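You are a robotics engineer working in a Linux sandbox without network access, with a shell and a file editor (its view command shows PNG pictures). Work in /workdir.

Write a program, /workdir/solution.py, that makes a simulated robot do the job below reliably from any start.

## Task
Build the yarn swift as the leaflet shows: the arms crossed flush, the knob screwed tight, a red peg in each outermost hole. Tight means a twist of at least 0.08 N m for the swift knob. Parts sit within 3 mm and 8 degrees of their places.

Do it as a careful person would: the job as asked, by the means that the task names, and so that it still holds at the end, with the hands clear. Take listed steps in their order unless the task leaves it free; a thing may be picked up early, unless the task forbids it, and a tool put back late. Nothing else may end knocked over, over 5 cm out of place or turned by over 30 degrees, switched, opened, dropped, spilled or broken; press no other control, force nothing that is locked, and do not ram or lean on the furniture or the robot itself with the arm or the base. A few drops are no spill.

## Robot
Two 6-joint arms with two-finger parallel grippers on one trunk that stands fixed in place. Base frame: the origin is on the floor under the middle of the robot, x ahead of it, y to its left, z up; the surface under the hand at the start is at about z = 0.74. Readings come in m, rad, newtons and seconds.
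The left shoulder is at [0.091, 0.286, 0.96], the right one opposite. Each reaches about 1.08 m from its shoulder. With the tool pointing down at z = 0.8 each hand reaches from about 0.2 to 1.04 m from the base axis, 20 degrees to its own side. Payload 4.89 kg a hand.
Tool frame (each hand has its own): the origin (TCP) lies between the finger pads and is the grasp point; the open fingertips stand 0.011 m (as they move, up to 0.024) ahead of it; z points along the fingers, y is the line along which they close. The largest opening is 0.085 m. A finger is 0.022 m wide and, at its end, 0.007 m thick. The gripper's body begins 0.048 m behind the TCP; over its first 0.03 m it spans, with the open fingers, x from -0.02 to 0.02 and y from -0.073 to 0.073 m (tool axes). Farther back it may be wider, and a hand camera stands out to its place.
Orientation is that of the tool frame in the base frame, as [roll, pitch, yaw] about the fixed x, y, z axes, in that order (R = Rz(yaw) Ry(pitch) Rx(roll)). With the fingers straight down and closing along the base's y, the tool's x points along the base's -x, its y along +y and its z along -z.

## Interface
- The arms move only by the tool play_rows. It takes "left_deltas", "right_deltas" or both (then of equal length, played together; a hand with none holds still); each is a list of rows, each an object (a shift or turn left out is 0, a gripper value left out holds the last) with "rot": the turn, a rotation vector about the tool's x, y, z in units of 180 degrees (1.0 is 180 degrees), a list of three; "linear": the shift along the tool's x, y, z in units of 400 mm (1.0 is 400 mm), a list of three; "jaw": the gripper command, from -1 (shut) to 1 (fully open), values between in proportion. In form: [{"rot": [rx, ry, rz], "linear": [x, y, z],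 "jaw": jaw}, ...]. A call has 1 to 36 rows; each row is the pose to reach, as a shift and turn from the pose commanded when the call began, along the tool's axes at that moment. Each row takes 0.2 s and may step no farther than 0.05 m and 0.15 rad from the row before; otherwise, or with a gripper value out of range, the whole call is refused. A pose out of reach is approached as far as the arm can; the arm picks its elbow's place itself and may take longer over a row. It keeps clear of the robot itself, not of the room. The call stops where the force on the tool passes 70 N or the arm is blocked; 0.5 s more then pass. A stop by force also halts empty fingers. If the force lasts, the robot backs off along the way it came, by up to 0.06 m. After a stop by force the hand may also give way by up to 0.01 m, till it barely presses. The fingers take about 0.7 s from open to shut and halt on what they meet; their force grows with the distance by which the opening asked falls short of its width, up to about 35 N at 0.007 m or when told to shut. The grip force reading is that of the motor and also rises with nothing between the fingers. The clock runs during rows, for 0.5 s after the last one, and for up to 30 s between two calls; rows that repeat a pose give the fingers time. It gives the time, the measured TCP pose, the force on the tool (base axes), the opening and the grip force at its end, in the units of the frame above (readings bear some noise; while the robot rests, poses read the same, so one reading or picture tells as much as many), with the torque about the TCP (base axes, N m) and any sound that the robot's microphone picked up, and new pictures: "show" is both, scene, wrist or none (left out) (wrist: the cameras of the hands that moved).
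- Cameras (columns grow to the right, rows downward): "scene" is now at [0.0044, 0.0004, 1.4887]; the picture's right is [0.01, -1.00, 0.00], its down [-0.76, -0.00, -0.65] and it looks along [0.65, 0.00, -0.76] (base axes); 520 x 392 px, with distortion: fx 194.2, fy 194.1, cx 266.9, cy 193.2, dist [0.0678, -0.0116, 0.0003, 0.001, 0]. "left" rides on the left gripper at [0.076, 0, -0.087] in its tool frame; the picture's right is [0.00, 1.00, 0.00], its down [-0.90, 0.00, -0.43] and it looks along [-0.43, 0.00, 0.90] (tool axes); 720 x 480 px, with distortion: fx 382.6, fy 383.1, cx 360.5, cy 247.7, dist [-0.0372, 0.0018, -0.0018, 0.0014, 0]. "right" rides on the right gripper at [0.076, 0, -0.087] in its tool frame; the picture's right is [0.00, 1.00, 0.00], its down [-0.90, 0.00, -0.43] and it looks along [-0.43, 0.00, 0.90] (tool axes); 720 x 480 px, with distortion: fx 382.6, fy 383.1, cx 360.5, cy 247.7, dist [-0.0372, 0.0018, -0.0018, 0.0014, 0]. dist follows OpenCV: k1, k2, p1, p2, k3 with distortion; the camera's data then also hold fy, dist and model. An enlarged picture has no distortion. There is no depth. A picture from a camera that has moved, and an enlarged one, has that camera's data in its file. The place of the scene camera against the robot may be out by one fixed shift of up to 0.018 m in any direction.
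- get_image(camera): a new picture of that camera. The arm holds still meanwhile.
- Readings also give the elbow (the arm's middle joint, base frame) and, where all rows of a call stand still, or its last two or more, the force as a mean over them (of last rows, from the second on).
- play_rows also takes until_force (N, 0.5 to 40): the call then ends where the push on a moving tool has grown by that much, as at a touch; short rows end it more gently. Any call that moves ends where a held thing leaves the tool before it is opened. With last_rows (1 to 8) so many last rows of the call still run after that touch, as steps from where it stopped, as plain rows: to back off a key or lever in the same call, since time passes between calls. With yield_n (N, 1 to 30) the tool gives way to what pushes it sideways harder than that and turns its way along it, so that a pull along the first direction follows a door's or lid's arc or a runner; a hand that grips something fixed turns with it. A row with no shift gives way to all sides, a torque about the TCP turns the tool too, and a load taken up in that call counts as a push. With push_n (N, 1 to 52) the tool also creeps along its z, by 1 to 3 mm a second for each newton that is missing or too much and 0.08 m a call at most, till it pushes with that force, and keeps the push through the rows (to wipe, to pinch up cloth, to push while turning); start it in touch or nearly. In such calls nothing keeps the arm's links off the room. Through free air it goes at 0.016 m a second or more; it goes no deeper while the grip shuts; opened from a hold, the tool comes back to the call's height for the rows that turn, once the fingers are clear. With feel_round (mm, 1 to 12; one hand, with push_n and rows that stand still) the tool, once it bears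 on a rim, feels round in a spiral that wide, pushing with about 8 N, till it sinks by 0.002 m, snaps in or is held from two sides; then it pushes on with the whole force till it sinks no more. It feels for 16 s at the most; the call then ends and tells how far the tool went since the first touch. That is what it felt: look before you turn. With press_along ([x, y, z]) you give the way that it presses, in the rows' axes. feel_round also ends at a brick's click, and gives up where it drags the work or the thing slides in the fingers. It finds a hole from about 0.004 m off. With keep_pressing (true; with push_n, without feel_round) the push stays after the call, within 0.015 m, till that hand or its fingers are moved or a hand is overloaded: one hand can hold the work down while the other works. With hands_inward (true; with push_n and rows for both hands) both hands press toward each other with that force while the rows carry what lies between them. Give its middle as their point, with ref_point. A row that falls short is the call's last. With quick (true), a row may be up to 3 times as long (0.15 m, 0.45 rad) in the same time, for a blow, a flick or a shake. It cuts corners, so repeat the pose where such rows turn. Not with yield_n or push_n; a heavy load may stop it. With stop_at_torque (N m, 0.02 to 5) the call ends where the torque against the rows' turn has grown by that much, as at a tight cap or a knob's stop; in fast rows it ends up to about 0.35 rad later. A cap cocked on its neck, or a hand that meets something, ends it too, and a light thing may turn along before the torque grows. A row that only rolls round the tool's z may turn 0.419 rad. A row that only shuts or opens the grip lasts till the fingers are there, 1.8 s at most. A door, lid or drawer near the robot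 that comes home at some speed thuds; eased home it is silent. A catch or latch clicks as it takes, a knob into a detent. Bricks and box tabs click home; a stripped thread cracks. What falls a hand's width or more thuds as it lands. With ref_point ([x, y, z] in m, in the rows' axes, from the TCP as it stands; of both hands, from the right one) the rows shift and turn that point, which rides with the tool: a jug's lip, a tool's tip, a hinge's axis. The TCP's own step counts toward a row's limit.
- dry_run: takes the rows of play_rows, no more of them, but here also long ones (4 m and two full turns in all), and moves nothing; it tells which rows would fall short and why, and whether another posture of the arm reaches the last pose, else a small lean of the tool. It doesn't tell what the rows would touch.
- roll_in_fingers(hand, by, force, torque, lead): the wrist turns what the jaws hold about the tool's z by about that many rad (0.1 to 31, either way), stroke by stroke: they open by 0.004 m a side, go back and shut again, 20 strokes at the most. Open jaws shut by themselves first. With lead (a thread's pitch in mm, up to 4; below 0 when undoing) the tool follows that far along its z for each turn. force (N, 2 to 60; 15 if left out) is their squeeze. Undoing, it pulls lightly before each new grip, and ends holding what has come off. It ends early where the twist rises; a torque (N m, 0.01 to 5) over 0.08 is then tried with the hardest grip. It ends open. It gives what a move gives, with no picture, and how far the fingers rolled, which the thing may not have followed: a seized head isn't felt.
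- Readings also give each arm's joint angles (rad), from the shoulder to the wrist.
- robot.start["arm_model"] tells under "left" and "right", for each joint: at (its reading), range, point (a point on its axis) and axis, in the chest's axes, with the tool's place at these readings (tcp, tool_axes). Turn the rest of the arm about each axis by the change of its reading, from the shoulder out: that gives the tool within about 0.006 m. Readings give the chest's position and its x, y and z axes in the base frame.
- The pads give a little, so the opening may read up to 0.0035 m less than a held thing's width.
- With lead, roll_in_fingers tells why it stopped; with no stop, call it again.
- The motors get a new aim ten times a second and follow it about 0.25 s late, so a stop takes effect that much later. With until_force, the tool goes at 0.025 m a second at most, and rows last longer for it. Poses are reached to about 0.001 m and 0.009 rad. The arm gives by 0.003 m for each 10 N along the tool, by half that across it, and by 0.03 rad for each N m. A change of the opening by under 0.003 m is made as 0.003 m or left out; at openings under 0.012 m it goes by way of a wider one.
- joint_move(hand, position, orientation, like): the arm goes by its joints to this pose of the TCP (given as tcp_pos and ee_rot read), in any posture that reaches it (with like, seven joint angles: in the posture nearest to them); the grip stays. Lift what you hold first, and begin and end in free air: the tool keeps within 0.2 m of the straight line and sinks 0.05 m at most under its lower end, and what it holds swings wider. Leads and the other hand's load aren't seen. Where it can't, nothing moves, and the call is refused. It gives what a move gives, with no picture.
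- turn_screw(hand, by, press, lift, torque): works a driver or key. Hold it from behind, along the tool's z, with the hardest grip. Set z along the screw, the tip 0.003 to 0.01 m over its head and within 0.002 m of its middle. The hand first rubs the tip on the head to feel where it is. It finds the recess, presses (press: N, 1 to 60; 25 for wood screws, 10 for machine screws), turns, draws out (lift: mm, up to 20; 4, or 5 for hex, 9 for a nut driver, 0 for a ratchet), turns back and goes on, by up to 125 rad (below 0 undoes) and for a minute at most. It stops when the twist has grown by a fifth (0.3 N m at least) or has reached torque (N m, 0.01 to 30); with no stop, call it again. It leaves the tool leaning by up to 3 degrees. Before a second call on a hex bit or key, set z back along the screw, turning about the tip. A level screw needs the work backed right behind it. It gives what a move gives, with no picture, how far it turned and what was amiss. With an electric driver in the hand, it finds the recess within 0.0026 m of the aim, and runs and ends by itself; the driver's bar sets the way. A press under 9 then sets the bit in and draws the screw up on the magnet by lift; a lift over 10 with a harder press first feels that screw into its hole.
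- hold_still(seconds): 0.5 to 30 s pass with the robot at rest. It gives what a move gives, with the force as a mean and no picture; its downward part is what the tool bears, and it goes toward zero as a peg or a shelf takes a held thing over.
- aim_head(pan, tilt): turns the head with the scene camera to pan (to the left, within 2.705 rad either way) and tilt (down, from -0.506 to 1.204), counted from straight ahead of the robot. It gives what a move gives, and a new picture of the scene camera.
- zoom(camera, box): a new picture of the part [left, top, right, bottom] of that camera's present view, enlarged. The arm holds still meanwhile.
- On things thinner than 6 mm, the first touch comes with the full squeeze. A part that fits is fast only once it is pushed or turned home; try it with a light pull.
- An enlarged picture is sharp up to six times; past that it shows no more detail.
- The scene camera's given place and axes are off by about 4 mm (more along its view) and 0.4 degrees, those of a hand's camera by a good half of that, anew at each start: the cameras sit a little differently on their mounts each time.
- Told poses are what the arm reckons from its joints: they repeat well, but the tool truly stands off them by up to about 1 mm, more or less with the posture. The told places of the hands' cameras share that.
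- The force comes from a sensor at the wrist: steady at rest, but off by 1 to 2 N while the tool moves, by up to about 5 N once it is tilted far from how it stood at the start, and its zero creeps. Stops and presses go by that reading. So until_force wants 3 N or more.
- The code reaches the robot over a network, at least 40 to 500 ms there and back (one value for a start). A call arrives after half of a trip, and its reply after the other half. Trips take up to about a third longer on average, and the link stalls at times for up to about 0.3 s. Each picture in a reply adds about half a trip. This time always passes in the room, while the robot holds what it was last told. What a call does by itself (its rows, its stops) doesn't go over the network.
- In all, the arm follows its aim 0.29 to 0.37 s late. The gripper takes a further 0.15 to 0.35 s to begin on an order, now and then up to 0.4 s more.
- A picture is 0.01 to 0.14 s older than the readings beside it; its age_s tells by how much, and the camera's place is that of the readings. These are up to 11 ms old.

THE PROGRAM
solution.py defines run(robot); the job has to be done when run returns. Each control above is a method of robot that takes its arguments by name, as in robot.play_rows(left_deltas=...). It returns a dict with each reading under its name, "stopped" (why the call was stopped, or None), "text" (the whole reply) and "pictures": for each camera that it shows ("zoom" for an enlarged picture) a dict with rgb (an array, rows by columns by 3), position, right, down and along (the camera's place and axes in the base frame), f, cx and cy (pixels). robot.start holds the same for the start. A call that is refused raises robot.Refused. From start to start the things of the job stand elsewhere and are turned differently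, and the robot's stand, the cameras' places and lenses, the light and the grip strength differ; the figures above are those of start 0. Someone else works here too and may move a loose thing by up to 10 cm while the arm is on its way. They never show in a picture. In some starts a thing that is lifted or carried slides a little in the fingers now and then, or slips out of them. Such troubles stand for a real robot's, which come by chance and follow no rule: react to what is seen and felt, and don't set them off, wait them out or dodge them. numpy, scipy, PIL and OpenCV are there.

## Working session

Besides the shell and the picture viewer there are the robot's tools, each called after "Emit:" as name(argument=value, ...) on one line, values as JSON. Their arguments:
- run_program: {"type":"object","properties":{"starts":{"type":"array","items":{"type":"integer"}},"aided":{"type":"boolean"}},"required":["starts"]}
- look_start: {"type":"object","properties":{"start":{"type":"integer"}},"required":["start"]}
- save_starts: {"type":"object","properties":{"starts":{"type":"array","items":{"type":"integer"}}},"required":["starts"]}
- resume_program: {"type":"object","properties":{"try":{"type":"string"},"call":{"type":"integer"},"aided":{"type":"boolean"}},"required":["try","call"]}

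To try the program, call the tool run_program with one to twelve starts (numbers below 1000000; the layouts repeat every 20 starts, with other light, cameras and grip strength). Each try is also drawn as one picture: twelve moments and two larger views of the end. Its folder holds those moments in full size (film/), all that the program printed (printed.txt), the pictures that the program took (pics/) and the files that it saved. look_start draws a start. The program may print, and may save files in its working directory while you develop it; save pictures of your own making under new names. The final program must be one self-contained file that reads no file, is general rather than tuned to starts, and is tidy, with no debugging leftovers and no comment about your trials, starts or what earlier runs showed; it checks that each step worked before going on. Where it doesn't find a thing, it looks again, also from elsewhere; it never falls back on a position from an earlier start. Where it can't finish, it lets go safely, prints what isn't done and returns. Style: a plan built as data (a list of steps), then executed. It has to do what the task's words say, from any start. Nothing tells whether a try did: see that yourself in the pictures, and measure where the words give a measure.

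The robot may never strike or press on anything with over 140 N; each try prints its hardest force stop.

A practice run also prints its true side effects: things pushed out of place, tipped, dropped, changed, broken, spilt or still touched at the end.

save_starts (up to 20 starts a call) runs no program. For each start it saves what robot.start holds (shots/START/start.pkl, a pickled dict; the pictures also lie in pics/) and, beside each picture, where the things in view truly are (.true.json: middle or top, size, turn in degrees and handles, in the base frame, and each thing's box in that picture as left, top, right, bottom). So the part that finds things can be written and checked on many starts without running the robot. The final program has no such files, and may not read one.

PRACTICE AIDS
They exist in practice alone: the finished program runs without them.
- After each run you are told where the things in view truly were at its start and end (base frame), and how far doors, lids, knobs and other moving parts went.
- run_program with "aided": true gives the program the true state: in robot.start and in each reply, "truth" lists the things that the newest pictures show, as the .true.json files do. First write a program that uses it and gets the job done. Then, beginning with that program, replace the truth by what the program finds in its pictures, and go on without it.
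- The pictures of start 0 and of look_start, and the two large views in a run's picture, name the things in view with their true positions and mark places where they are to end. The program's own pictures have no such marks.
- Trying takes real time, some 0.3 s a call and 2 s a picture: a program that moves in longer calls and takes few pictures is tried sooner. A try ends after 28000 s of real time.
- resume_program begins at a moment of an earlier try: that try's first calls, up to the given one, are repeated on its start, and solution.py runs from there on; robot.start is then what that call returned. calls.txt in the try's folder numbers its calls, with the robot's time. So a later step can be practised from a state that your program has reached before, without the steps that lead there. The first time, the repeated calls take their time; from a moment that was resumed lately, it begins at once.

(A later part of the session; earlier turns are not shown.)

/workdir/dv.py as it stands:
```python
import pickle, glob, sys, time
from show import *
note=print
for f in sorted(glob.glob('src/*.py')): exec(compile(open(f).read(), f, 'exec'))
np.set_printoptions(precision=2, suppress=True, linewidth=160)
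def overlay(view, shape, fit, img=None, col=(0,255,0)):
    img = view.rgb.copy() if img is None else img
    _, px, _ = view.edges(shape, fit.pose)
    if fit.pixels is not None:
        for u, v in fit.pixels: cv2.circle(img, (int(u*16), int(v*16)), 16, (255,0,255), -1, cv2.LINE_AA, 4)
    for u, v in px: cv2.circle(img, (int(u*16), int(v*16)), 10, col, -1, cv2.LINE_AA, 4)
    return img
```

```bash
cd /workdir && cat src/i_handler.py
```

```text
# ---------------------------------------------------------------- handling parts

@dataclass
class Slide:
    """A way to have slid in the fingers: how far ahead, across and upward, at what tilts, and a fit's play."""
    ranges: tuple
    tilts: tuple
    play: tuple

    def fit(self, views, thing, tool):
        """The best fit of this kind, and how many edge points it explains."""
        pinch, ahead = tool @ pose((0, 0, 0.015)), unit(np.cross(tool[:3, 1], UP))
        axes = np.column_stack([ahead, tool[:3, 1], np.cross(ahead, tool[:3, 1])])
        tilted = [pinch @ pose(rotation=turn((0, tilt, 0))) @ inverse(pinch) @ thing.pose for tilt in self.tilts]
        found = [search(views, thing.shape, nearby(place, axes, self.ranges, 0.001), 0.001) for place in tilted]
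        found.sort(key=lambda fit: -fit.support)
        fits = [refine(views, thing.shape, fit.pose, self.play, axes=axes) for fit in found[:3]]
        counts = [fit.support * sum(len(view.edges(thing.shape, fit.pose)[0]) for view in views) for fit in fits]
        return fits[np.argmax(counts)], max(counts)


SLIDES = [Slide((0, 0, 0), (0.0,), (0.0007, 0.0005, 0.0005, 0.005, 0.01, 0.003)),
          Slide((0, 0, 0.01), (0.0,), (0.0007, 0.0005, 0.003, 0.005, 0.01, 0.003)),
          Slide((0.008, 0, 0.008), np.arange(-0.3, 0.31, 0.03), (0.003, 0.001, 0.003, 0.01, 0.05, 0.01))]


class Handler(Finder):
    """Picks parts up, and turns those that have fallen the right way up again."""

    def pick(self, hand, thing, grasps, margin=0.002):
        """The cost of the best of these grasps for the hand, and that grasp."""
        if not grasps:
            return np.inf, None
        beneath = [thing] + [t for t in self.bench.things.values() if t.is_on(thing)]
        cost, index = self.bench.best(hand, [g.tool for g in grasps], [10 * (1 + g.tool[2, 2]) + g.toil for g in grasps],
                                      grasps[0].width + 0.014, ignore=beneath, way=0.075, margin=margin)
        return cost, grasps[index]

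    def take(self, hand, thing, grasp):
        """Closes the fingers on the thing, after a last close look at it. Gives the force on the empty hand."""
        opening, shape = grasp.width + 0.014, DISC if thing.name == "foot" else thing.shape
        held = inverse(grasp.tool) @ thing.pose
        self.travel(hand, backed(grasp.tool, 0.07), width=opening, floor=OVER_ALL - 0.005)
        roofs = [box for arm in self.bench.arms() if not arm.is_on(thing) for box in arm.screens(-0.001)]
        view = hand.look(apply(thing.pose, shape.height / 2 * UP), thing.close_up, roofs)
        turnable = isinstance(shape, Slat) or abs(thing.pose[2, 2]) < 0.9
        fit = measure(view, shape, thing.pose, (0.003, 0.003, 0, 0, 0, 0.02 * turnable), 0.012)
        note("   close look", thing.name, fit.support, (fit.pose - thing.pose)[:3, 3] * 1000)
        if fit.support < 0.45:
            raise self.slighted(thing, "has moved")
        thing.pose = fit.pose
        tool = thing.pose @ inverse(held)
        hand.settle(backed(tool, 0.06), (0, 0, 0.08))
        unladen = hand.reads("force")
        touched = hand.feel(tool[:3, 3] - hand.pose[:3, 3], 5.0, 0.004)
        if touched and np.linalg.norm(tool[:3, 3] - hand.pose[:3, 3]) > 0.0025:
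            hand.draw_back(0.06)
            raise self.slighted(thing, "is in the fingers' way")
        hand.set_jaws(0.0)
        if abs(hand.width - grasp.width) > 0.003:
            hand.set_jaws(opening)
            hand.draw_back(0.07)
            raise self.slighted(thing, "is not between the fingers")
        self.hold(hand, thing)
        return unladen

    @staticmethod
    def hold(hand, thing):
        """Notes that the hand has the thing; closing has brought it to the middle between the fingers."""
        thing.ride(hand)
        thing.lost = False
        thing.local[1, 3] -= apply(thing.local, thing.grip.height * UP)[1]
        hand.load = thing

    @staticmethod
    def slighted(thing, how):
        """The trouble when a grasp fails; from the second time on the thing counts as lost."""
        thing.slights += 1
        return thing.missed(how) if thing.strayed or thing.slights > 1 else Trouble(f"the {thing.name} {how}")

    def lift(self, hand, unladen):
        """Lifts the load; from under an arm of the swift it is first drawn out sideways."""
        bench, thing = self.bench, hand.load
        points = np.vstack([thing.points()] + [box.at(hand.pose).points(0.01) for box in fingers(hand.width)])
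        if bench.roofed(points):
            hand.rise(0.006)
            cloud, load = bench.cloud([thing]), load_of(hand)

            def toil(shift):
                on_the_way = [shifted(hand.pose, share * shift) for share in np.linspace(0.125, 1, 8)]
                strains = [bench.strain(hand, tool, hand.width, cloud, load, 0.01, -0.01) for tool in on_the_way]
                return np.linalg.norm(shift) + sum(strains) + 10 * FORBIDDEN * bench.roofed(points + shift)

            ways = product((0.03, 0.06, 0.1, 0.16, 0.3), np.radians(range(0, 360, 15)))
            shift = min((far * heading(way) for far, way in ways), key=toil)
            note("   draw out", shift)
            hand.feel(shift, 5.0, 0.005)
        hand.rise(0.015 if thing.name == "foot" else 0.03)
        note("   weight", thing.name, (unladen - hand.reads("force"))[2])
        if thing.name != "foot" and (unladen - hand.reads("force"))[2] > 4.5:
            hand.feel(-0.03 * UP, 8.0, 0.002)
            self.let_go(hand)
            bench["foot"].lost = True
            raise thing.missed("is caught on something")
        if hand.pose[2, 2] > -0.9:
            hand.draw_back(0.05)

    @staticmethod
    def let_go(hand, back=0.07):
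        width = max(hand.width, hand.release().grip.width)
        hand.set_jaws(width + 0.014)
        hand.draw_back(back)

    def fetch(self, thing, goal):
        """Gets the thing into a hand so that it can be built in at goal, and tells which hand."""
        for _ in range(5):
            if isinstance(thing.carrier, Hand):
                if thing.usable:
                    return thing.carrier
                self.put_down(thing.carrier)
            self.find(self.hand_for(thing.pose, goal), thing)
            hand, grasps = self.hand_for(thing.pose, goal), list(thing.grasps())
            cost, grasp = self.pick(hand, thing, [g for g in grasps if g.usable])
            thing.usable = cost < FORBIDDEN
            if not thing.usable:
                hand, grasp = self.pick_anyhow(thing, grasps)
            note("   grasp", thing.name, hand.side, thing.usable, cost, grasp.tool[:3, 2], grasp.toil)
            unladen = self.take(hand, thing, grasp)
            self.lift(hand, unladen)
        raise Trouble(f"the {thing.name} cannot be got the right way up")

    def pick_anyhow(self, thing, grasps):
        """A hand and a grasp for a part that lies badly; the arms are spun away before a tight one is tried."""
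        for margin in (0.002, -0.002, -0.006, -0.01) * bool(grasps):
            picks = {hand: self.pick(hand, thing, grasps, margin) for hand in self.hands.values()}
            hand = min(picks, key=lambda hand: picks[hand][0] - 3 * hand.posture(picks[hand][1].tool).spare)
            note("   anyhow", margin, [p[0] for p in picks.values()])
            if picks[hand][0] < FORBIDDEN:
                return hand, picks[hand][1]
            angle = self.bench.arms() and self.bench.clearing_spin(thing, self.hand_for(self.bench["block"].pose))
            if angle and abs(angle) > 0.1:
                self.spin_arms(angle)
                raise thing.missed("lay too near the swift's arms")
        raise thing.missed("lies where no hand can grip it")

    def spin_arms(self, angle):
        """Takes one of the swift's arms between the fingers and turns it round the spindle."""
        bench, foot = self.bench, self.bench["foot"].pose
        hand, opening = self.hand_for(foot), Slat.width + 0.02
        tools = [arm.pose @ downward((x, 0, 0.005 + finger_reach(Slat.width)), yaw)
                 for arm, x, yaw in product(bench.arms(), (-0.09, 0.09), (0, np.pi))]
        ends = [bench.strain(hand, spin_about(foot, angle) @ tool, opening, bench.cloud(bench.assembly())) for tool in tools]
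        tool = self.choose(hand, tools, ends, "spin the arms", width=opening, ignore=bench.arms(), way=0.05)
        note("   spin", angle, tool[:3, 3])
        self.travel(hand, backed(tool, 0.05), opening)
        if not hand.feel_down(tool[2, 3], 3.0, 0.003):
            hand.set_jaws(Slat.width + 0.004)
            hand.play([spin_about(foot, angle * k / 30) @ tool for k in (*range(1, 31), 30)], until_force=5.0)
            lower = bench["lower arm"]
            lower.pose = spin_about(foot, wrap(yaw_of(hand.pose) - yaw_of(tool))) @ lower.pose
            hand.set_jaws(opening)
        hand.draw_back(0.07)
        self.find_swift(hand)

    @staticmethod
    def righting(hand):
        """The tool's pose (over the origin, at yaw 0) that stands the load on the table as upright as it can."""
        thing = hand.load
        across, up = thing.local[:3, 1], thing.local[:3, 2]
        slat, lean = isinstance(thing.shape, Slat), np.arctan2(up[0], -up[2])
        if slat and abs(up[1]) > 0.7:
            standing = downward((0, 0, 0), 0.0, np.arctan(-across[0] / across[2]))
            attitudes = [pose(rotation=turn((0.73 * np.sign(up[1]), 0, 0))) @ standing]
        else:
            tilts = [lean - np.sign(lean) * k * np.pi / 2 for k in range(thing.shape is PEG, 3, 1 + slat)]
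            attitudes = [downward((0, 0, 0), 0.0, tilt) for tilt in tilts if abs(tilt) < STEEPEST + 0.1]
        below = np.vstack([apply(thing.local, thing.cloud)] + [box.points() for box in fingers(hand.width)])
        for attitude in attitudes + [downward((0, 0, 0), 0.0, STEEPEST)]:
            tool = at_height(attitude, TABLE - apply(attitude, below)[:, 2].min())
            if min(box.at(tool).points()[:, 2].min() for box in GRIPPER) > TABLE + 0.006:
                break
        return tool

    def put_down(self, hand):
        """Puts the load down on a free spot, turned as far toward upright as this grip allows."""
        thing, bench = hand.load, self.bench
        if isinstance(thing.shape, Slat) and 0.6 < thing.local[2, 2] < 0.85:
            hand = self.hand_over(hand)
        attitude = self.righting(hand)
        tools = [upright(x, y, 0, yaw) @ attitude for x, y, yaw in product(
            np.arange(0.36, 0.77, 0.04), np.arange(-0.44, 0.41, 0.04), np.radians(np.arange(0, 360, 30)))]
        places = np.array(tools) @ thing.local
        biases = (bench.crowding(thing, places) + 0.5 * np.abs(places[:, 0, 2])
                  + np.linalg.norm(places[:, :2, 3] - thing.pose[:2, 3], axis=1)
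                  + 1.5 * np.linalg.norm(places[:, :2, 3] - bench["foot"].pose[:2, 3], axis=1))
        tool = self.choose(hand, tools, biases, f"put the {thing.name} down", width=hand.width + 0.014,
                           ignore=[thing], way=0.075)
        note("   put down", thing.name, tool[:3, 3], tool[:3, 2], (tool @ thing.local)[:3, 2])
        self.travel(hand, shifted(tool, 0.02 * UP))
        hand.feel_down(tool[2, 3] - 0.004, 4.0, 0.002)
        self.let_go(hand)

    def hand_over(self, giver):
        """Turns an arm over: it hangs between the hands, and the other takes it from its other face."""
        thing, taker = giver.load, self.other(giver)
        self.travel(giver, downward((0.45, 0.0, 1.12), -giver.outward * np.pi / 2, -np.pi / 4))
        self.check_grip(giver, [giver.look()])
        in_part = inverse(thing.local)
        mirrored = pose((-2 * apply(in_part, (0, 0, 0.018))[0], 0, Slat.height), turn((np.pi, 0, 0)))
        tool = thing.pose @ mirrored @ in_part
        taker.move(backed(tool, 0.08), Slat.width + 0.02)
        if not taker.feel(tool[:3, 3] - taker.pose[:3, 3], 6.0, 0.005):
            taker.set_jaws(0.0)
        if abs(taker.width - Slat.width) > 0.003:
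            taker.set_jaws(Slat.width + 0.02)
            taker.draw_back(0.08)
            raise Trouble(f"the {taker.side} hand missed the {thing.name}")
        self.hold(taker, giver.release())
        giver.set_jaws(Slat.width + 0.02)
        giver.draw_back(0.1)
        return taker

    @staticmethod
    def check_grip(hand, views):
        """Measures how the load sits in the fingers now, since it may have slid."""
        thing, best, most = hand.load, None, -1.0
        for slide in SLIDES:
            fit, count = slide.fit(views, thing, hand.pose)
            l = inverse(hand.pose) @ fit.pose; note("   in hand", thing.name, round(fit.support, 2), (l[:3, 3] - thing.local[:3, 3]) * 1000, thing.local[:3, :3] @ turn_between(thing.local, l) * 1000)
            if best is None or (count > 1.1 * most and fit.support > best.support + 0.03):
                best, most = fit, count
        if np.linalg.norm((best.pose - thing.pose)[:3, 3]) > 0.0022: print("   SLID", thing.name, best.support, hand.pose[:3, :3].T @ (best.pose - thing.pose)[:3, 3] * 1000, turn_between(thing.pose, best.pose))
        thing.pose = best.pose
        if best.support < 0.5:
            raise thing.askew("sits askew in the fingers")
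```

```bash
cd /workdir && cat src/j_builder.py src/k_plan.py; cat zdev.py zsab.py fin.py res.py st.py ed.py
```

```text
# ---------------------------------------------------------------- building the swift

class Builder(Handler):
    """The steps of the job."""

    def __init__(self, robot):
        super().__init__(robot)
        self.cross_yaw = 0.0

    def make_room(self):
        """Chooses how the arms are to cross, and moves the foot if they have too little room."""
        bench, foot = self.bench, self.bench["foot"]
        if foot.lost:
            self.find_swift(self.hand_for(foot.pose))
        here = foot.pose[:2, 3]
        sites = np.vstack([here, list(product(np.arange(0.4, 0.8, 0.015), np.arange(-0.2, 0.35, 0.015)))])
        yaws = np.radians(np.arange(0, 180, 7.5))
        costs, crowding = bench.site_costs(sites, yaws, self.hand_for(bench["block"].pose))
        reach = np.max([np.linalg.norm(sites - hand.shoulder[:2], axis=1) for hand in self.hands.values()], axis=0)
        effort = 0.4 + crowding + 2 * np.linalg.norm(sites - here, axis=1) + shortfall(-reach, -0.68, -0.9)
        effort[0] = FORBIDDEN * isinstance(foot.carrier, Hand)
        site, yaw = np.unravel_index(np.argmin(costs + effort[:, None]), costs.shape)
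        self.cross_yaw = yaws[yaw]
        note("   site", here, sites[site], np.degrees(yaws[yaw]), costs[site, yaw], costs[0].min())
        if site:
            goal = upright(*sites[site], TABLE, yaw_of(foot.pose))
            hand = self.fetch(foot, goal)
            tool = goal @ inverse(foot.local)
            self.travel(hand, shifted(tool, 0.015 * UP), floor=TABLE + 0.015)
            hand.feel_down(tool[2, 3] - 0.008, 3.0, 0.002)
            self.let_go(hand, 0.08)
            self.find_swift(hand)
            if apart(foot.pose, goal) > 0.015:
                raise Trouble("the foot is not where it was put")

    def found_at(self, thing, seat, within=0.003, tilt=0.1):
        """Looks for the thing if it is lost, and tells whether it has come to rest in its seat."""
        if self.bench["foot"].lost or thing.lost:
            self.find_swift(thing.carrier if isinstance(thing.carrier, Hand) else self.hand_for(seat()))
        if not thing.lost:
            return False
        self.locate(thing)
        return np.linalg.norm((thing.pose - seat())[:3, 3]) < within and thing.pose[2, 2] > np.cos(tilt)

    def carry(self, hand, seats, aside, above, crosswise=np.zeros(3)):
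        """Takes the load to a place beside and above the best of the seats, and tells which one that is.

        The camera measures best across its view, so it is to look at right angles to crosswise if it can.
        """
        thing, bench = hand.load, self.bench
        tools = [seat @ inverse(thing.local) for seat in seats]
        hovers = [shifted(tool, aside * tool[:3, 1] + above * UP) for tool in tools]
        cloud, load = bench.cloud([thing]), load_of(hand)
        biases = [0.03 * abs(wrap(yaw_of(hover) - yaw_of(hand.pose))) + (hover[:3, 0] @ crosswise) ** 2
                  + bench.strain(hand, hover, hand.width, cloud, load, wanted=0.01) for hover in hovers]
        flat = [t for t in bench.assembly() if t.name != "knob" and t.shape is not PEG]
        cost, index = bench.best(hand, tools, biases, thing.grip.width + 0.014, flat + [thing], load, 0.05)
        thing.usable = False  # if this grip does not get it there, it is put down and gripped anew
        if cost > FORBIDDEN:
            raise Trouble(f"the {hand.side} hand has no room to put the {thing.name} on")
        self.travel(hand, hovers[index])
        thing.usable = True
        return seats[index]

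    @staticmethod
    def confirm(hand, thing, seat, within=0.003):
        """Checks in a close picture that a part which was let go sits in its seat."""
        shape = thing.shape
        view = hand.look(apply(seat, shape.height / 2 * UP), thing.close_up)
        place = search([view], shape, nearby(seat, np.eye(3), (0.002, 0.002, 0.008), 0.001), 0.001).pose
        fit = refine([view], shape, place, (0.0007, 0.0007, 0.005, 0.01, 0.01, 0.03 * isinstance(shape, Slat)), seat)
        note("   confirm", thing.name, fit.support, (fit.pose - seat)[:3, 3] * 1000)
        thing.pose = seat
        if fit.support < 0.5 or abs(fit.pose[2, 3] - seat[2, 3]) > within:
            raise thing.missed("does not sit in its place")

    @staticmethod
    def aim(hand, tool):
        """Brings the load exactly over its place; after two misses there, a little to one side or another."""
        thing = hand.load
        aside = 0.001 * (thing.misses > 1) * heading(2.1 * thing.misses)
        hand.settle(shifted(tool, aside), thing.local[:3, 3])

    def on_spindle(self, height, yaw=0.0):
        return upright(*self.bench["foot"].pose[:2, 3], TABLE + height, yaw)

    def lower_over_spindle(self, hand, height):
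        """Lowers the load over the spindle until it rests at height over the table; gives its seat."""
        thing, foot, lower = hand.load, self.bench["foot"], self.bench["lower arm"]
        slat, entry = isinstance(thing.shape, Slat), FOOT.height - height
        if slat:
            yaws = (yaw_of(lower.pose) + np.pi / 2 if lower.built else self.cross_yaw) + np.array([0, np.pi])
        else:
            yaws = np.radians(np.arange(0, 360, 20))
        aside, above = (0.03, entry + 0.018) if slat else (0.0, entry + 0.035)
        yaw = yaw_of(self.carry(hand, [self.on_spindle(height, yaw) for yaw in yaws], aside, above))
        view = hand.look((thing.pose[:3, 3] + self.on_spindle(FOOT.height)[:3, 3]) / 2, thing.close_up)
        self.check_grip(hand, [hand.look(), view])
        if thing.name == "knob" and (abs(thing.local[0, 3]) > 0.002 or abs(thing.local[0, 2]) > 0.06):
            raise thing.askew("has slid off the wrist's axis")
        close = hand.look(apply(foot.pose, 0.107 * UP), 0.025, thing.screens(0.001 if slat else -0.001))
        if not close.shows(apply(foot.pose, [FOOT.height * UP])).all():
            raise thing.askew("hides the spindle")
        fit = measure(close, THREAD, foot.pose, (0.003, 0.003, 0, 0, 0, 0), 0.006)
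        note("   thread", fit.support, (fit.pose - foot.pose)[:3, 3] * 1000)
        if fit.support < 0.5:
            raise foot.missed("is not where it was")
        foot.follow(fit.pose)
        if slat and lower.built:
            view.screens += thing.screens()
            self.find_cross(view, 0.3)
            yaw += wrap(yaw_of(lower.pose) + np.pi / 2 - yaw, np.pi)
        seat = self.on_spindle(height, yaw)
        tool = seat @ inverse(thing.local)
        self.aim(hand, shifted(tool, (entry + 0.004) * UP))
        z = tool[2, 3]
        tips = min(box.at(tool).points()[:, 2].min() for box in fingers(hand.width))
        home = z + 0.0025 + max(seat[2, 3] - tips, 0.0)
        stages = [(entry - 0.014, 0.001), (0.004, 0.002)] if entry > 0.02 else []
        firmly = 4.0 if slat else 8.0
        for level, step in stages + [(-0.004, 0.001)]:
            if hand.feel_down(z + level, 4.0, step):
                if abs(hand.width - thing.grip.width) > 0.004:
                    self.let_go(hand)
                    raise thing.missed("tipped in the fingers")
                if hand.pose[2, 3] < home or hand.feel_down(z + level, firmly, step):
                    break
        note("   down", (hand.pose[:3, 3] - tool[:3, 3]) * 1000, (home - z) * 1000, hand.reads("force"))
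        if hand.pose[2, 3] > home:
            hand.move(shifted(tool, (entry + 0.02) * UP), pace=0.01)
            raise thing.jammed("did not slide home")
        return seat

    def thread_on(self, name, height):
        """Puts a part on the spindle, with its underside at height over the table."""
        bench = self.bench
        thing = bench[name]
        if not self.found_at(thing, lambda: self.on_spindle(height)):
            hand = self.fetch(thing, bench["foot"].pose)
            seat = self.lower_over_spindle(hand, height)
            self.let_go(hand)
            self.confirm(hand, thing, seat)
        carrier = bench["lower arm" if name == "upper arm" else "foot"]
        thing.build_in(carrier, self.on_spindle(height, yaw_of(thing.pose)))

    def screw_on(self, start, end):
        """Sets the knob on the thread at the height start, runs it down to end and twists it tight."""
        knob, foot = self.bench["knob"], self.bench["foot"]
        if self.found_at(knob, lambda: self.on_spindle((start + end) / 2), 0.008, tilt=0.3):
            hand = self.grip_knob(unscrew=knob.pose[2, 3] > TABLE + end + 0.002)
        else:
            hand = self.fetch(knob, foot.pose)
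        if knob.usable:
            self.lower_over_spindle(hand, start)
        hand.release()
        self.roll_knob(hand, 12, lead=1.25, torque=0.05)
        seat = self.on_spindle(end)
        tool = downward(seat[:3, 3] + 0.038 * UP, hand.posture(hand.pose).bearing + 0.6)
        hand.move(backed(tool, 0.05), knob.grip.width + 0.014, pace=0.015)
        self.confirm(hand, knob, seat)
        hand.feel_down(tool[2, 3], 5.0, 0.004)
        hand.set_jaws(0.0)
        twist = self.tighten(hand)
        hand.set_jaws(knob.grip.width + 0.016)
        hand.draw_back(0.07)
        foot.lost = True  # the arms may have spun
        if twist < 0.12:
            raise knob.missed("did not get tight")
        knob.build_in(foot, seat)

    @staticmethod
    def tighten(hand):
        """Turns the hand step by step, pressing the foot onto the table, and tells the twist (N m) reached."""
        at_rest, twists = hand.reads("wrist_torque")[2], [0.0]
        while len(twists) < 30 and np.mean(twists[-3:]) < 0.18:
            hand.play([hand.pose @ upright(0, 0, 0, 0.03)] * 4, push_n=8, keep_pressing=True)
            twists.append(hand.reads("wrist_torque")[2] - at_rest)
            note("   twist", twists[-1], hand.pose[2, 3], hand.reads("force")[2])
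        return np.mean(twists[-3:])

    def roll_knob(self, hand, by, **options):
        """Rolls the knob in the fingers until that stops of itself; the hand keeps over the spindle."""
        for _ in range(6):
            reply = self.link.call("roll_in_fingers", hand=hand.side, by=by, force=20, **options)
            note("   roll", reply["stopped"], reply.get("fingers rolled"), (hand.pose[:3, 3] - self.on_spindle(0)[:3, 3]) * 1000, hand.width)
            hand.move(at_height(downward(self.on_spindle(0)[:3, 3], yaw_of(hand.pose)), hand.pose[2, 3]))
            if reply["stopped"]:
                break

    def grip_knob(self, unscrew):
        """Grips the knob on the spindle and tells with which hand; one that sits too high is taken off."""
        knob = self.bench["knob"]
        knob.pose = self.on_spindle(knob.pose[2, 3] - TABLE)
        hand = self.hand_for(knob.pose)
        cost, grasp = self.pick(hand, knob, [grasp for grasp in knob.grasps() if grasp.usable])
        if cost > FORBIDDEN:
            raise knob.missed("cannot be gripped on the spindle")
        self.take(hand, knob, grasp)
        if unscrew:
            hand.release()
            self.roll_knob(hand, -12, lead=-1.25)
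            if abs(hand.width - grasp.width) > 0.003 or hand.feel(0.03 * UP, 3.0, 0.002):
                hand.set_jaws(grasp.width + 0.014)
                hand.draw_back(0.07)
                raise knob.missed("does not come off")
            knob.pose = hand.pose @ inverse(grasp.tool) @ knob.pose
            self.hold(hand, knob)
        knob.usable = unscrew
        return hand

    def set_peg(self, name, side):
        """Puts a peg into the outermost hole at one end of an arm."""
        bench, arm = self.bench, self.bench[name]
        hole = pose((side * Slat.holes[-1], 0, Slat.height - TENON))
        peg = min((peg for peg in bench.pegs if not peg.built),
                  key=lambda peg: (peg.carrier is bench["block"] and not peg.lost, apart(peg.pose, bench["foot"].pose)))
        if not self.found_at(peg, lambda: arm.pose @ hole):
            hand = self.fetch(peg, arm.pose @ hole)
            seat = self.lower_into_hole(hand, arm, hole)
            self.let_go(hand)
            self.confirm(hand, peg, seat, 0.006)
        peg.build_in(arm)

    def lower_into_hole(self, hand, arm, hole):
        """Lowers the peg that the hand holds into a hole of the arm; gives its seat."""
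        peg, foot = hand.load, self.bench["foot"]
        spins = [upright(0, 0, 0, yaw) for yaw in np.radians(np.arange(0, 360, 20))]
        seat = self.carry(hand, [arm.pose @ hole @ spin for spin in spins], 0.0, TENON + 0.025, arm.pose[:3, 0])
        whole, view = hand.look(), hand.look(apply(seat, 0.028 * UP), 0.05)
        self.check_grip(hand, [whole, view])
        view.screens += peg.screens()
        end = arm.shape.part(lambda x: x * np.sign(hole[0, 3]) > 0.07)
        fit = measure(view, end, arm.pose, (0.003, 0.003, 0.002, 0.005, 0.005, 0.01), 0.012)
        note("   hole", fit.support, ((fit.pose - arm.pose) @ hole)[:3, 3] * 1000)
        if fit.support < 0.6:
            raise foot.missed("is not where it was")
        seat = upright(*(fit.pose @ hole)[:3, 3], yaw_of(seat))
        tool = seat @ inverse(peg.local)
        # Pressed at an arm's end, the swift tips that way, which carries the hole outward.
        outward = 0.0003 * np.sign(hole[0, 3]) * fit.pose[:3, 0]
        self.aim(hand, shifted(tool, (TENON + 0.004) * UP + outward))
        hand.feel_down(tool[2, 3] + TENON - 0.006, 3.0, 0.001)
        view = hand.look(apply(seat, TENON * UP), 0.05, peg.screens())
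        pressed = search([view], end, nearby(fit.pose, np.eye(3), (0.002, 0.002, 0.007), 0.001), 0.001).pose
        pressed = refine([view], end, pressed, (0.001, 0.001, 0.004, 0.01, 0.01, 0.01), fit.pose).pose
        note("   entry", ((pressed - fit.pose) @ hole)[:3, 3] * 1000, hand.reads("force"))
        if ((fit.pose - pressed) @ hole)[2, 3] > 0.003:
            hand.rise(0.03)
            raise peg.jammed("missed its hole")
        hand.feel_down(tool[2, 3] - 0.0015, 3.0, 0.001)
        note("   home", (hand.pose[2, 3] - tool[2, 3]) * 1000, hand.reads("force"))
        return seat

    def withdraw(self):
        """Puts down whatever is still held, at the worst right where it is, and takes the hands clear."""
        for hand in self.hands.values():
            if hand.load:
                with suppress(Trouble):
                    self.put_down(hand)
            if hand.load:
                hand.feel_down(TABLE, 3.0, 0.004)
                self.let_go(hand)
        for hand in self.hands.values():
            self.park(hand)


# ---------------------------------------------------------------- the plan

PLAN = [
    ("find the parts", Builder.survey, ()),
    ("calibrate the left camera", Builder.calibrate, ("left",)),
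    ("calibrate the right camera", Builder.calibrate, ("right",)),
    ("stand the foot where the arms have room", Builder.make_room, ()),
    ("put the washer on the spindle", Builder.thread_on, ("washer", 0.070)),
    ("put on the arm with its notch up", Builder.thread_on, ("lower arm", 0.074)),
    ("cross it with the arm with its notch down", Builder.thread_on, ("upper arm", 0.074)),
    ("put on the collar", Builder.thread_on, ("collar", 0.090)),
    ("screw the knob tight", Builder.screw_on, (0.110, 0.103)),
    ("set the first peg", Builder.set_peg, ("lower arm", 1)),
    ("set the second peg", Builder.set_peg, ("lower arm", -1)),
    ("set the third peg", Builder.set_peg, ("upper arm", 1)),
    ("set the fourth peg", Builder.set_peg, ("upper arm", -1)),
    ("take the hands clear", Builder.withdraw, ()),
]
ATTEMPTS = 8


def attempt(builder, title, action, arguments):
    """Tries a step until it has worked, and tells whether it has."""
    for _ in range(ATTEMPTS):
        try:
            action(builder, *arguments)
        except (Trouble, ValueError) as trouble:
            print(f"{title}: {trouble}")
        else:
            print("done:", title)
            return True
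    return False


def run(robot):
    builder = Builder(robot)
    for index, step in enumerate(PLAN):
        if not attempt(builder, *step):
            attempt(builder, *PLAN[-1])
            print("not done:", "; ".join(title for title, _, _ in PLAN[index:-1] or PLAN[-1:]))
            return


# ---- dev only
import pickle as _pk, time as _tm, traceback as _tb, builtins as _bi
np.set_printoptions(precision=3, suppress=True, linewidth=200)
_LOG, _CALLS, _J, _TR = [], [0], {}, open('trace.txt', 'w')
def print(*a):
    note(*a)
    if not str(a[0]).startswith('done'): _bi.print(f"[{_CALLS[0]}]", *[round(float(x), 3) if isinstance(x, (float, np.floating)) else x for x in a], flush=True)
_call0, _fit0, _view0, _job0, _run0 = Link.call, refine, View.__init__, Builder.__init__, run
def _call(self, control, **k):
    _CALLS[0] += 1
    r = _call0(self, control, **k)
    if r.get('stopped') and not any(w in r['stopped'] for w in ('changed by as much', 'torque asked', 'torque grew')): print('   STOP', control, r['stopped'][:150])
    for l in []:
        if 'sound' in l.lower() or 'heard' in l.lower(): print('   SOUND', l[:120])
    if 'truth' in r: _J['truth'] = r['truth']
    side = k.get('hand') or ('left' if 'left_deltas' in k else 'right' if 'right_deltas' in k else None)
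    if side: _TR.write(f"{_CALLS[0]} {r['t']} {control[:4]} {side[0]} {r[side + '_tcp_pos']} {r[side + '_ee_rot']} F{r[side + '_force']} T{r[side + '_wrist_torque']} w{r[side + '_width']} g{r[side + '_grip_force']} {[(a, b) for a, b in k.items() if 'deltas' not in a and a != 'hand']} {(r['stopped'] or '')[:70]}\n"); _TR.flush()
    return r
def _view(self, picture, *a, **k):
    _view0(self, picture, *a, **k)
    j = _J.get('job')
    self.rec = dict(call=_CALLS[0], pic=dict(picture, rgb=cv2.imencode('.png', picture['rgb'])[1]), fits=[], truth=_J.get('truth'),
                    hands={s: (h.pose, h.width, h.mount.copy(), h.load and (h.load.name, h.load.local.copy())) for s, h in j.hands.items()} if j else None)
    _LOG.append(self.rec)
def refine(views, shape, place, *a, **k):
    f = _fit0(views, shape, place, *a, **k)
    name = [n for n, v in globals().items() if v is shape and n.isupper()]
    for v in views:
        v.rec['fits'].append(dict(name=name[0] if name else 'SLAT', start=place, pose=f.pose, support=f.support, model=v.edges(shape, f.pose)[1], found=v.match(shape, f.pose, 4).pixels))
        v.rec['screens'] = [(b.low, b.high, b.frame) for b in v.screens]
    return f
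_NF = open('notes.txt', 'w')
def note(*a): _bi.print(f"[{_CALLS[0]}]", *[round(float(x), 3) if isinstance(x, (float, np.floating)) else x for x in a], file=_NF, flush=True)
def _job(self, robot): _job0(self, robot); _J['job'] = self
Link.call, View.__init__, Builder.__init__ = _call, _view, _job
_STATES, _attempt0 = {}, attempt
def _state(j):
    key = lambda c: c and (c.side if isinstance(c, Hand) else c.name)
    s = j.link.robot.start if '_START' not in globals() else _START
    start = {k: v for k, v in s.items() if k not in ('pictures', 'text', 'truth')}
    start['pictures'] = {k: dict(p, rgb=p['rgb'].shape) for k, p in s['pictures'].items()}
    plain = lambda o: {k: v for k, v in vars(o).items() if isinstance(v, (bool, int, float, np.bool_, np.ndarray)) and k != 'cloud'}
    return dict(start=start, reading={k: v for k, v in j.link.reading.items() if k not in ('pictures', 'text', 'truth', 'arm_model')}, job=plain(j), bench=plain(j.bench), step=_J.get('step'),
                things={n: (key(t.carrier), plain(t)) for n, t in j.bench.things.items()}, hands={n: (key(h.load), plain(h)) for n, h in j.hands.items()})
def _restore(st, robot=None):
    global _START
    _START = dict(st['start'], pictures={k: dict(p, rgb=np.zeros(p['rgb'], 'u1')) for k, p in st['start']['pictures'].items()})
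    j = Builder(type('R', (), dict(start=_START, Refused=Exception)))
    if robot: j.link.robot = robot
    j.link.reading.update(st['reading']); vars(j).update(st['job']); vars(j.bench).update(st['bench'])
    for n, (c, d) in st['things'].items(): vars(j.bench[n]).update(d); j.bench[n].carrier = c and (j.hands.get(c) or j.bench[c])
    for n, (l, d) in st['hands'].items(): vars(j.hands[n]).update(d); j.hands[n].load = l and j.bench[l]
    return j
def attempt(builder, title, action, arguments):
    _J['step'] = title
    def act(b, *a):
        _STATES[_CALLS[0]] = _pk.dumps(_state(b))
        return action(b, *a)
    return _attempt0(builder, title, act, arguments)
def run(robot):
    try: _run0(robot)
    except Exception: _bi.print(_tb.format_exc())
    finally:
        _pk.dump(_LOG, open('log.pkl', 'wb')); _pk.dump(_STATES, open('states.pkl', 'wb'))
        j = _J['job']
        note('mounts', *[h.mount * 1000 for h in j.hands.values()]); print('t', j.link.reading['t'], 'cpu', _tm.process_time())

# ---- dev only: drops parts on purpose. _SAB: name -> (share of the way, roll about tool x, pitch about tool y) choices
_travel0, _right0, _rng, _done = Mover.travel, Handler.righting, None, set()
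def _travel(self, hand, goal, width=None, floor=OVER_ALL):
    global _rng
    if _rng is None: _rng = np.random.default_rng(int(abs(self.link.robot.start['left_tcp_pos'][0]) * 1e4) + int(self.link.robot.start['pictures']['scene']['rgb'].sum() % 1000))
    t = hand.load
    if t and t.name in _SAB and t.name not in _done:
        _done.add(t.name)
        share, roll, pitch = [_rng.uniform(*r) for r in _SAB[t.name]]
        roll *= _rng.choice([-1, 1])
        self.park(self.other(hand))
        stops = self.bench.route(hand, goal, floor)
        hand.move(stops[0])
        poses = hand.path(hand.pose, stops[min(1, len(stops) - 1)])
        p = poses[int(share * (len(poses) - 1))]
        hand.move(p)
        hand.move(shifted(p, 0.04 * min(1, abs(roll) + abs(pitch)) * UP) @ pose(rotation=turn((roll, pitch, 0))))
        print('   SABOTAGE', t.name, round(share, 2), round(roll, 2), round(pitch, 2), t.middle)
        side = hand.side + '_deltas'
        self.link.call('play_rows', **{side: [dict(jaw=1.0)] * 4})
        hand.play([hand.pose] * 3, 0.0)
    return _travel0(self, hand, goal, width, floor)
Mover.travel = _travel
def _right(self, hand):
    a = _right0(hand)
    if _FLIP and hand.load.name in _FLIP and abs(hand.load.local[1, 2]) > 0.7:
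        _FLIP.remove(hand.load.name); print('   SABOTAGE wrong roll')
        return pose(rotation=turn((-1.46 * np.sign(hand.load.local[1, 2]), 0, 0))) @ a
    return a
Handler.righting = _right
_lower0 = Builder.lower_over_spindle
def _lower(self, hand, height):
    seat = _lower0(self, hand, height)
    if hand.load.name == 'knob' and 'cock' in _FLIP:
        _FLIP.remove('cock'); print('   SABOTAGE cock')
        tip = seat
        hand.move(tip @ pose(rotation=turn((0.0, 0.16, 0))) @ inverse(tip) @ hand.pose)
    return seat
Builder.lower_over_spindle = _lower
_roll0 = Builder.roll_knob
def _roll(self, hand, by, **o):
    if 'short' in _FLIP and by > 0:
        _FLIP.remove('short'); print('   SABOTAGE short roll')
        return self.link.call("roll_in_fingers", hand=hand.side, by=12, force=20, **o)
    return _roll0(self, hand, by, **o)
Builder.roll_knob = _roll
import glob, re, ast
out=[]
for f in sorted(glob.glob('src/*.py')):
    for l in open(f):
        s=l.strip()
        if s.startswith('note(') or s.startswith('print("   ') or '; note(' in s or ': print("   ' in s: continue
        out.append(l)
src=''.join(out).rstrip()+'\n'
ast.parse(src)
open('solution.py','w').write(src)
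print(len(out),'lines; long:',[i+1 for i,l in enumerate(out) if len(l)>121])
# res.py RUN CALL [n steps]: builds a solution.py that resumes from a saved state (CALL must be the call at which a step attempt began)
import sys,glob,pickle,base64,zlib,subprocess
S=pickle.load(open(glob.glob(f'runs/{sys.argv[1]}*/states.pkl')[0],'rb')); c=int(sys.argv[2])
if c not in S: sys.exit(f'states at {list(S)}')
subprocess.run('./mk.sh',stdout=subprocess.DEVNULL)
open('solution.py','a').write(f'''
import base64, zlib
def _run0(robot):
    st = _pk.loads(zlib.decompress(base64.b64decode({base64.b64encode(zlib.compress(S[c]))!r})))
    b = _restore(st, robot); _CALLS[0] = {c}
    k = [s[0] for s in PLAN].index(st['step'])
    for step in PLAN[k:-1][:{int(sys.argv[3]) if len(sys.argv)>3 else 99}]:
        if not attempt(b, *step): print('NOT DONE', step[0]); break
    attempt(b, *PLAN[-1])
''')
from lg import *
_z=open('zdev.py').read(); exec(_z[_z.index('def _restore'):_z.index('def attempt(')])
def state(run,call):
    S=pickle.load(open(glob.glob(f'runs/{run}*/states.pkl')[0],'rb'))
    if call not in S: sys.exit(f'states at {list(S)}')
    return _restore(pickle.loads(S[call]))
def sub(path, old, new):
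    s=open(path).read()
    assert s.count(old)==1, (path, s.count(old), old)
    open(path,'w').write(s.replace(old,new))
def between(path, a, b, new):
    s=open(path).read()
    i=s.index(a); j=s.index(b,i) if b else len(s)
    open(path,'w').write(s[:i]+new+s[j:])
```

```bash
cd /workdir && ls runs | tail -8; grep -n "put down\|grasp \|anyhow\|located" runs/037*92*/notes.txt | tail -22 | cut -c1-200; cat lg.py | head -30
```

```text
036_start85
036_start86
036_start89
036_start92
037_start85
037_start86
037_start89
037_start92
428:[1002]    grasp first peg left False 107.617 [-0.003 -0.592 -0.806] 0.0
432:[1013]    put down first peg [0.48  0.24  0.767] [-0.    -0.573 -0.82 ] [-0.001  1.    -0.   ]
436:[1026]    located first peg 0.872 [0.481 0.178 0.749] [-0.007  1.    -0.023]
437:[1026]    anyhow 0.002 [np.float64(2.21260807508775), np.float64(2.7733167610677585)]
438:[1026]    grasp first peg left False 107.665 [ 0.004 -0.592 -0.806] 0.0
441:[1035]    put down first peg [0.48  0.24  0.766] [-0.    -0.574 -0.819] [ 0.  1. -0.]
445:[1048]    located first peg 0.794 [0.479 0.177 0.749] [ 0.003  1.    -0.019]
446:[1048]    anyhow 0.002 [np.float64(2.17462035007414), np.float64(2.765360426117612)]
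447:[1048]    grasp first peg left False 107.573 [-0.002 -0.589 -0.808] 0.0
450:[1059]    put down first peg [0.48  0.24  0.767] [-0.    -0.577 -0.817] [ 0.001  1.    -0.   ]
454:[1072]    located first peg 0.837 [0.48  0.177 0.749] [ 0.002  1.    -0.018]
455:[1072]    anyhow 0.002 [np.float64(2.16834045810403), np.float64(2.761395128806213)]
456:[1072]    grasp first peg left False 107.544 [-0.001 -0.588 -0.809] 0.0
459:[1080]    put down first peg [0.48  0.24  0.767] [-0.    -0.573 -0.82 ] [-0.002  1.    -0.   ]
463:[1093]    located first peg 0.842 [0.481 0.178 0.749] [-0.008  1.    -0.02 ]
464:[1093]    anyhow 0.002 [np.float64(2.190968825887052), np.float64(2.7596560127928886)]
465:[1093]    grasp first peg left False 107.614 [ 0.005 -0.59  -0.807] 0.0
468:[1104]    put down first peg [0.48  0.24  0.767] [-0.    -0.573 -0.82 ] [-0.005  1.     0.   ]
472:[1117]    located first peg 0.88 [0.48  0.177 0.749] [-0.007  1.    -0.019]
473:[1117]    anyhow 0.002 [np.float64(2.167610664326657), np.float64(2.7506669460494613)]
474:[1117]    grasp first peg left False 107.467 [ 0.004 -0.589 -0.808] 0.0
478:[1126]    put down first peg [0.48  0.24  0.767] [-0.    -0.577 -0.817] [0.001 1.    0.   ]
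# usage: lg.py RUN [first last | -c call,call..] : contact sheet of fits
from dv import *
def load(run):
    L=pickle.load(open(glob.glob(f'runs/{run}*/log.pkl')[0],'rb'))
    for r in L: r['pic']['rgb']=cv2.imdecode(r['pic']['rgb'],1)
    return L
def draw(r,gain=1.3):
    img=np.clip(r['pic']['rgb']*gain,0,255).astype('u1')
    for f in r['fits']:
        if f['found'] is not None:
            for u,v in f['found']: cv2.circle(img,(int(u*16),int(v*16)),18,(255,0,255),-1,cv2.LINE_AA,4)
        for u,v in f['model']: cv2.circle(img,(int(u*16),int(v*16)),11,(0,255,0),-1,cv2.LINE_AA,4)
    return img
if __name__=='__main__':
    L=load(sys.argv[1])
    if len(sys.argv)==2:
        print(' '.join(f"{r['call']}:"+','.join(f"{f['name']}{f['support']:.2f}" for f in r['fits']) for r in L if r['fits']))
    else:
        if sys.argv[2]=='-c': S=[r for r in L if str(r['call']) in sys.argv[3].split(',')]
        else: S=[r for r in L if int(sys.argv[2])<=r['call']<=int(sys.argv[3])]
        n=len(S); cols=2 if n<=4 else 3 if n<=9 else 4
        sheet([draw(r) for r in S],'pics/a.png',cols=min(cols,n),sc={2:1,3:.8,4:.6}[cols],labels=[f"{r['call']} "+' '.join(f"{f['name']}{f['support']:.2f}" for f in r['fits']) for r in S])
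```

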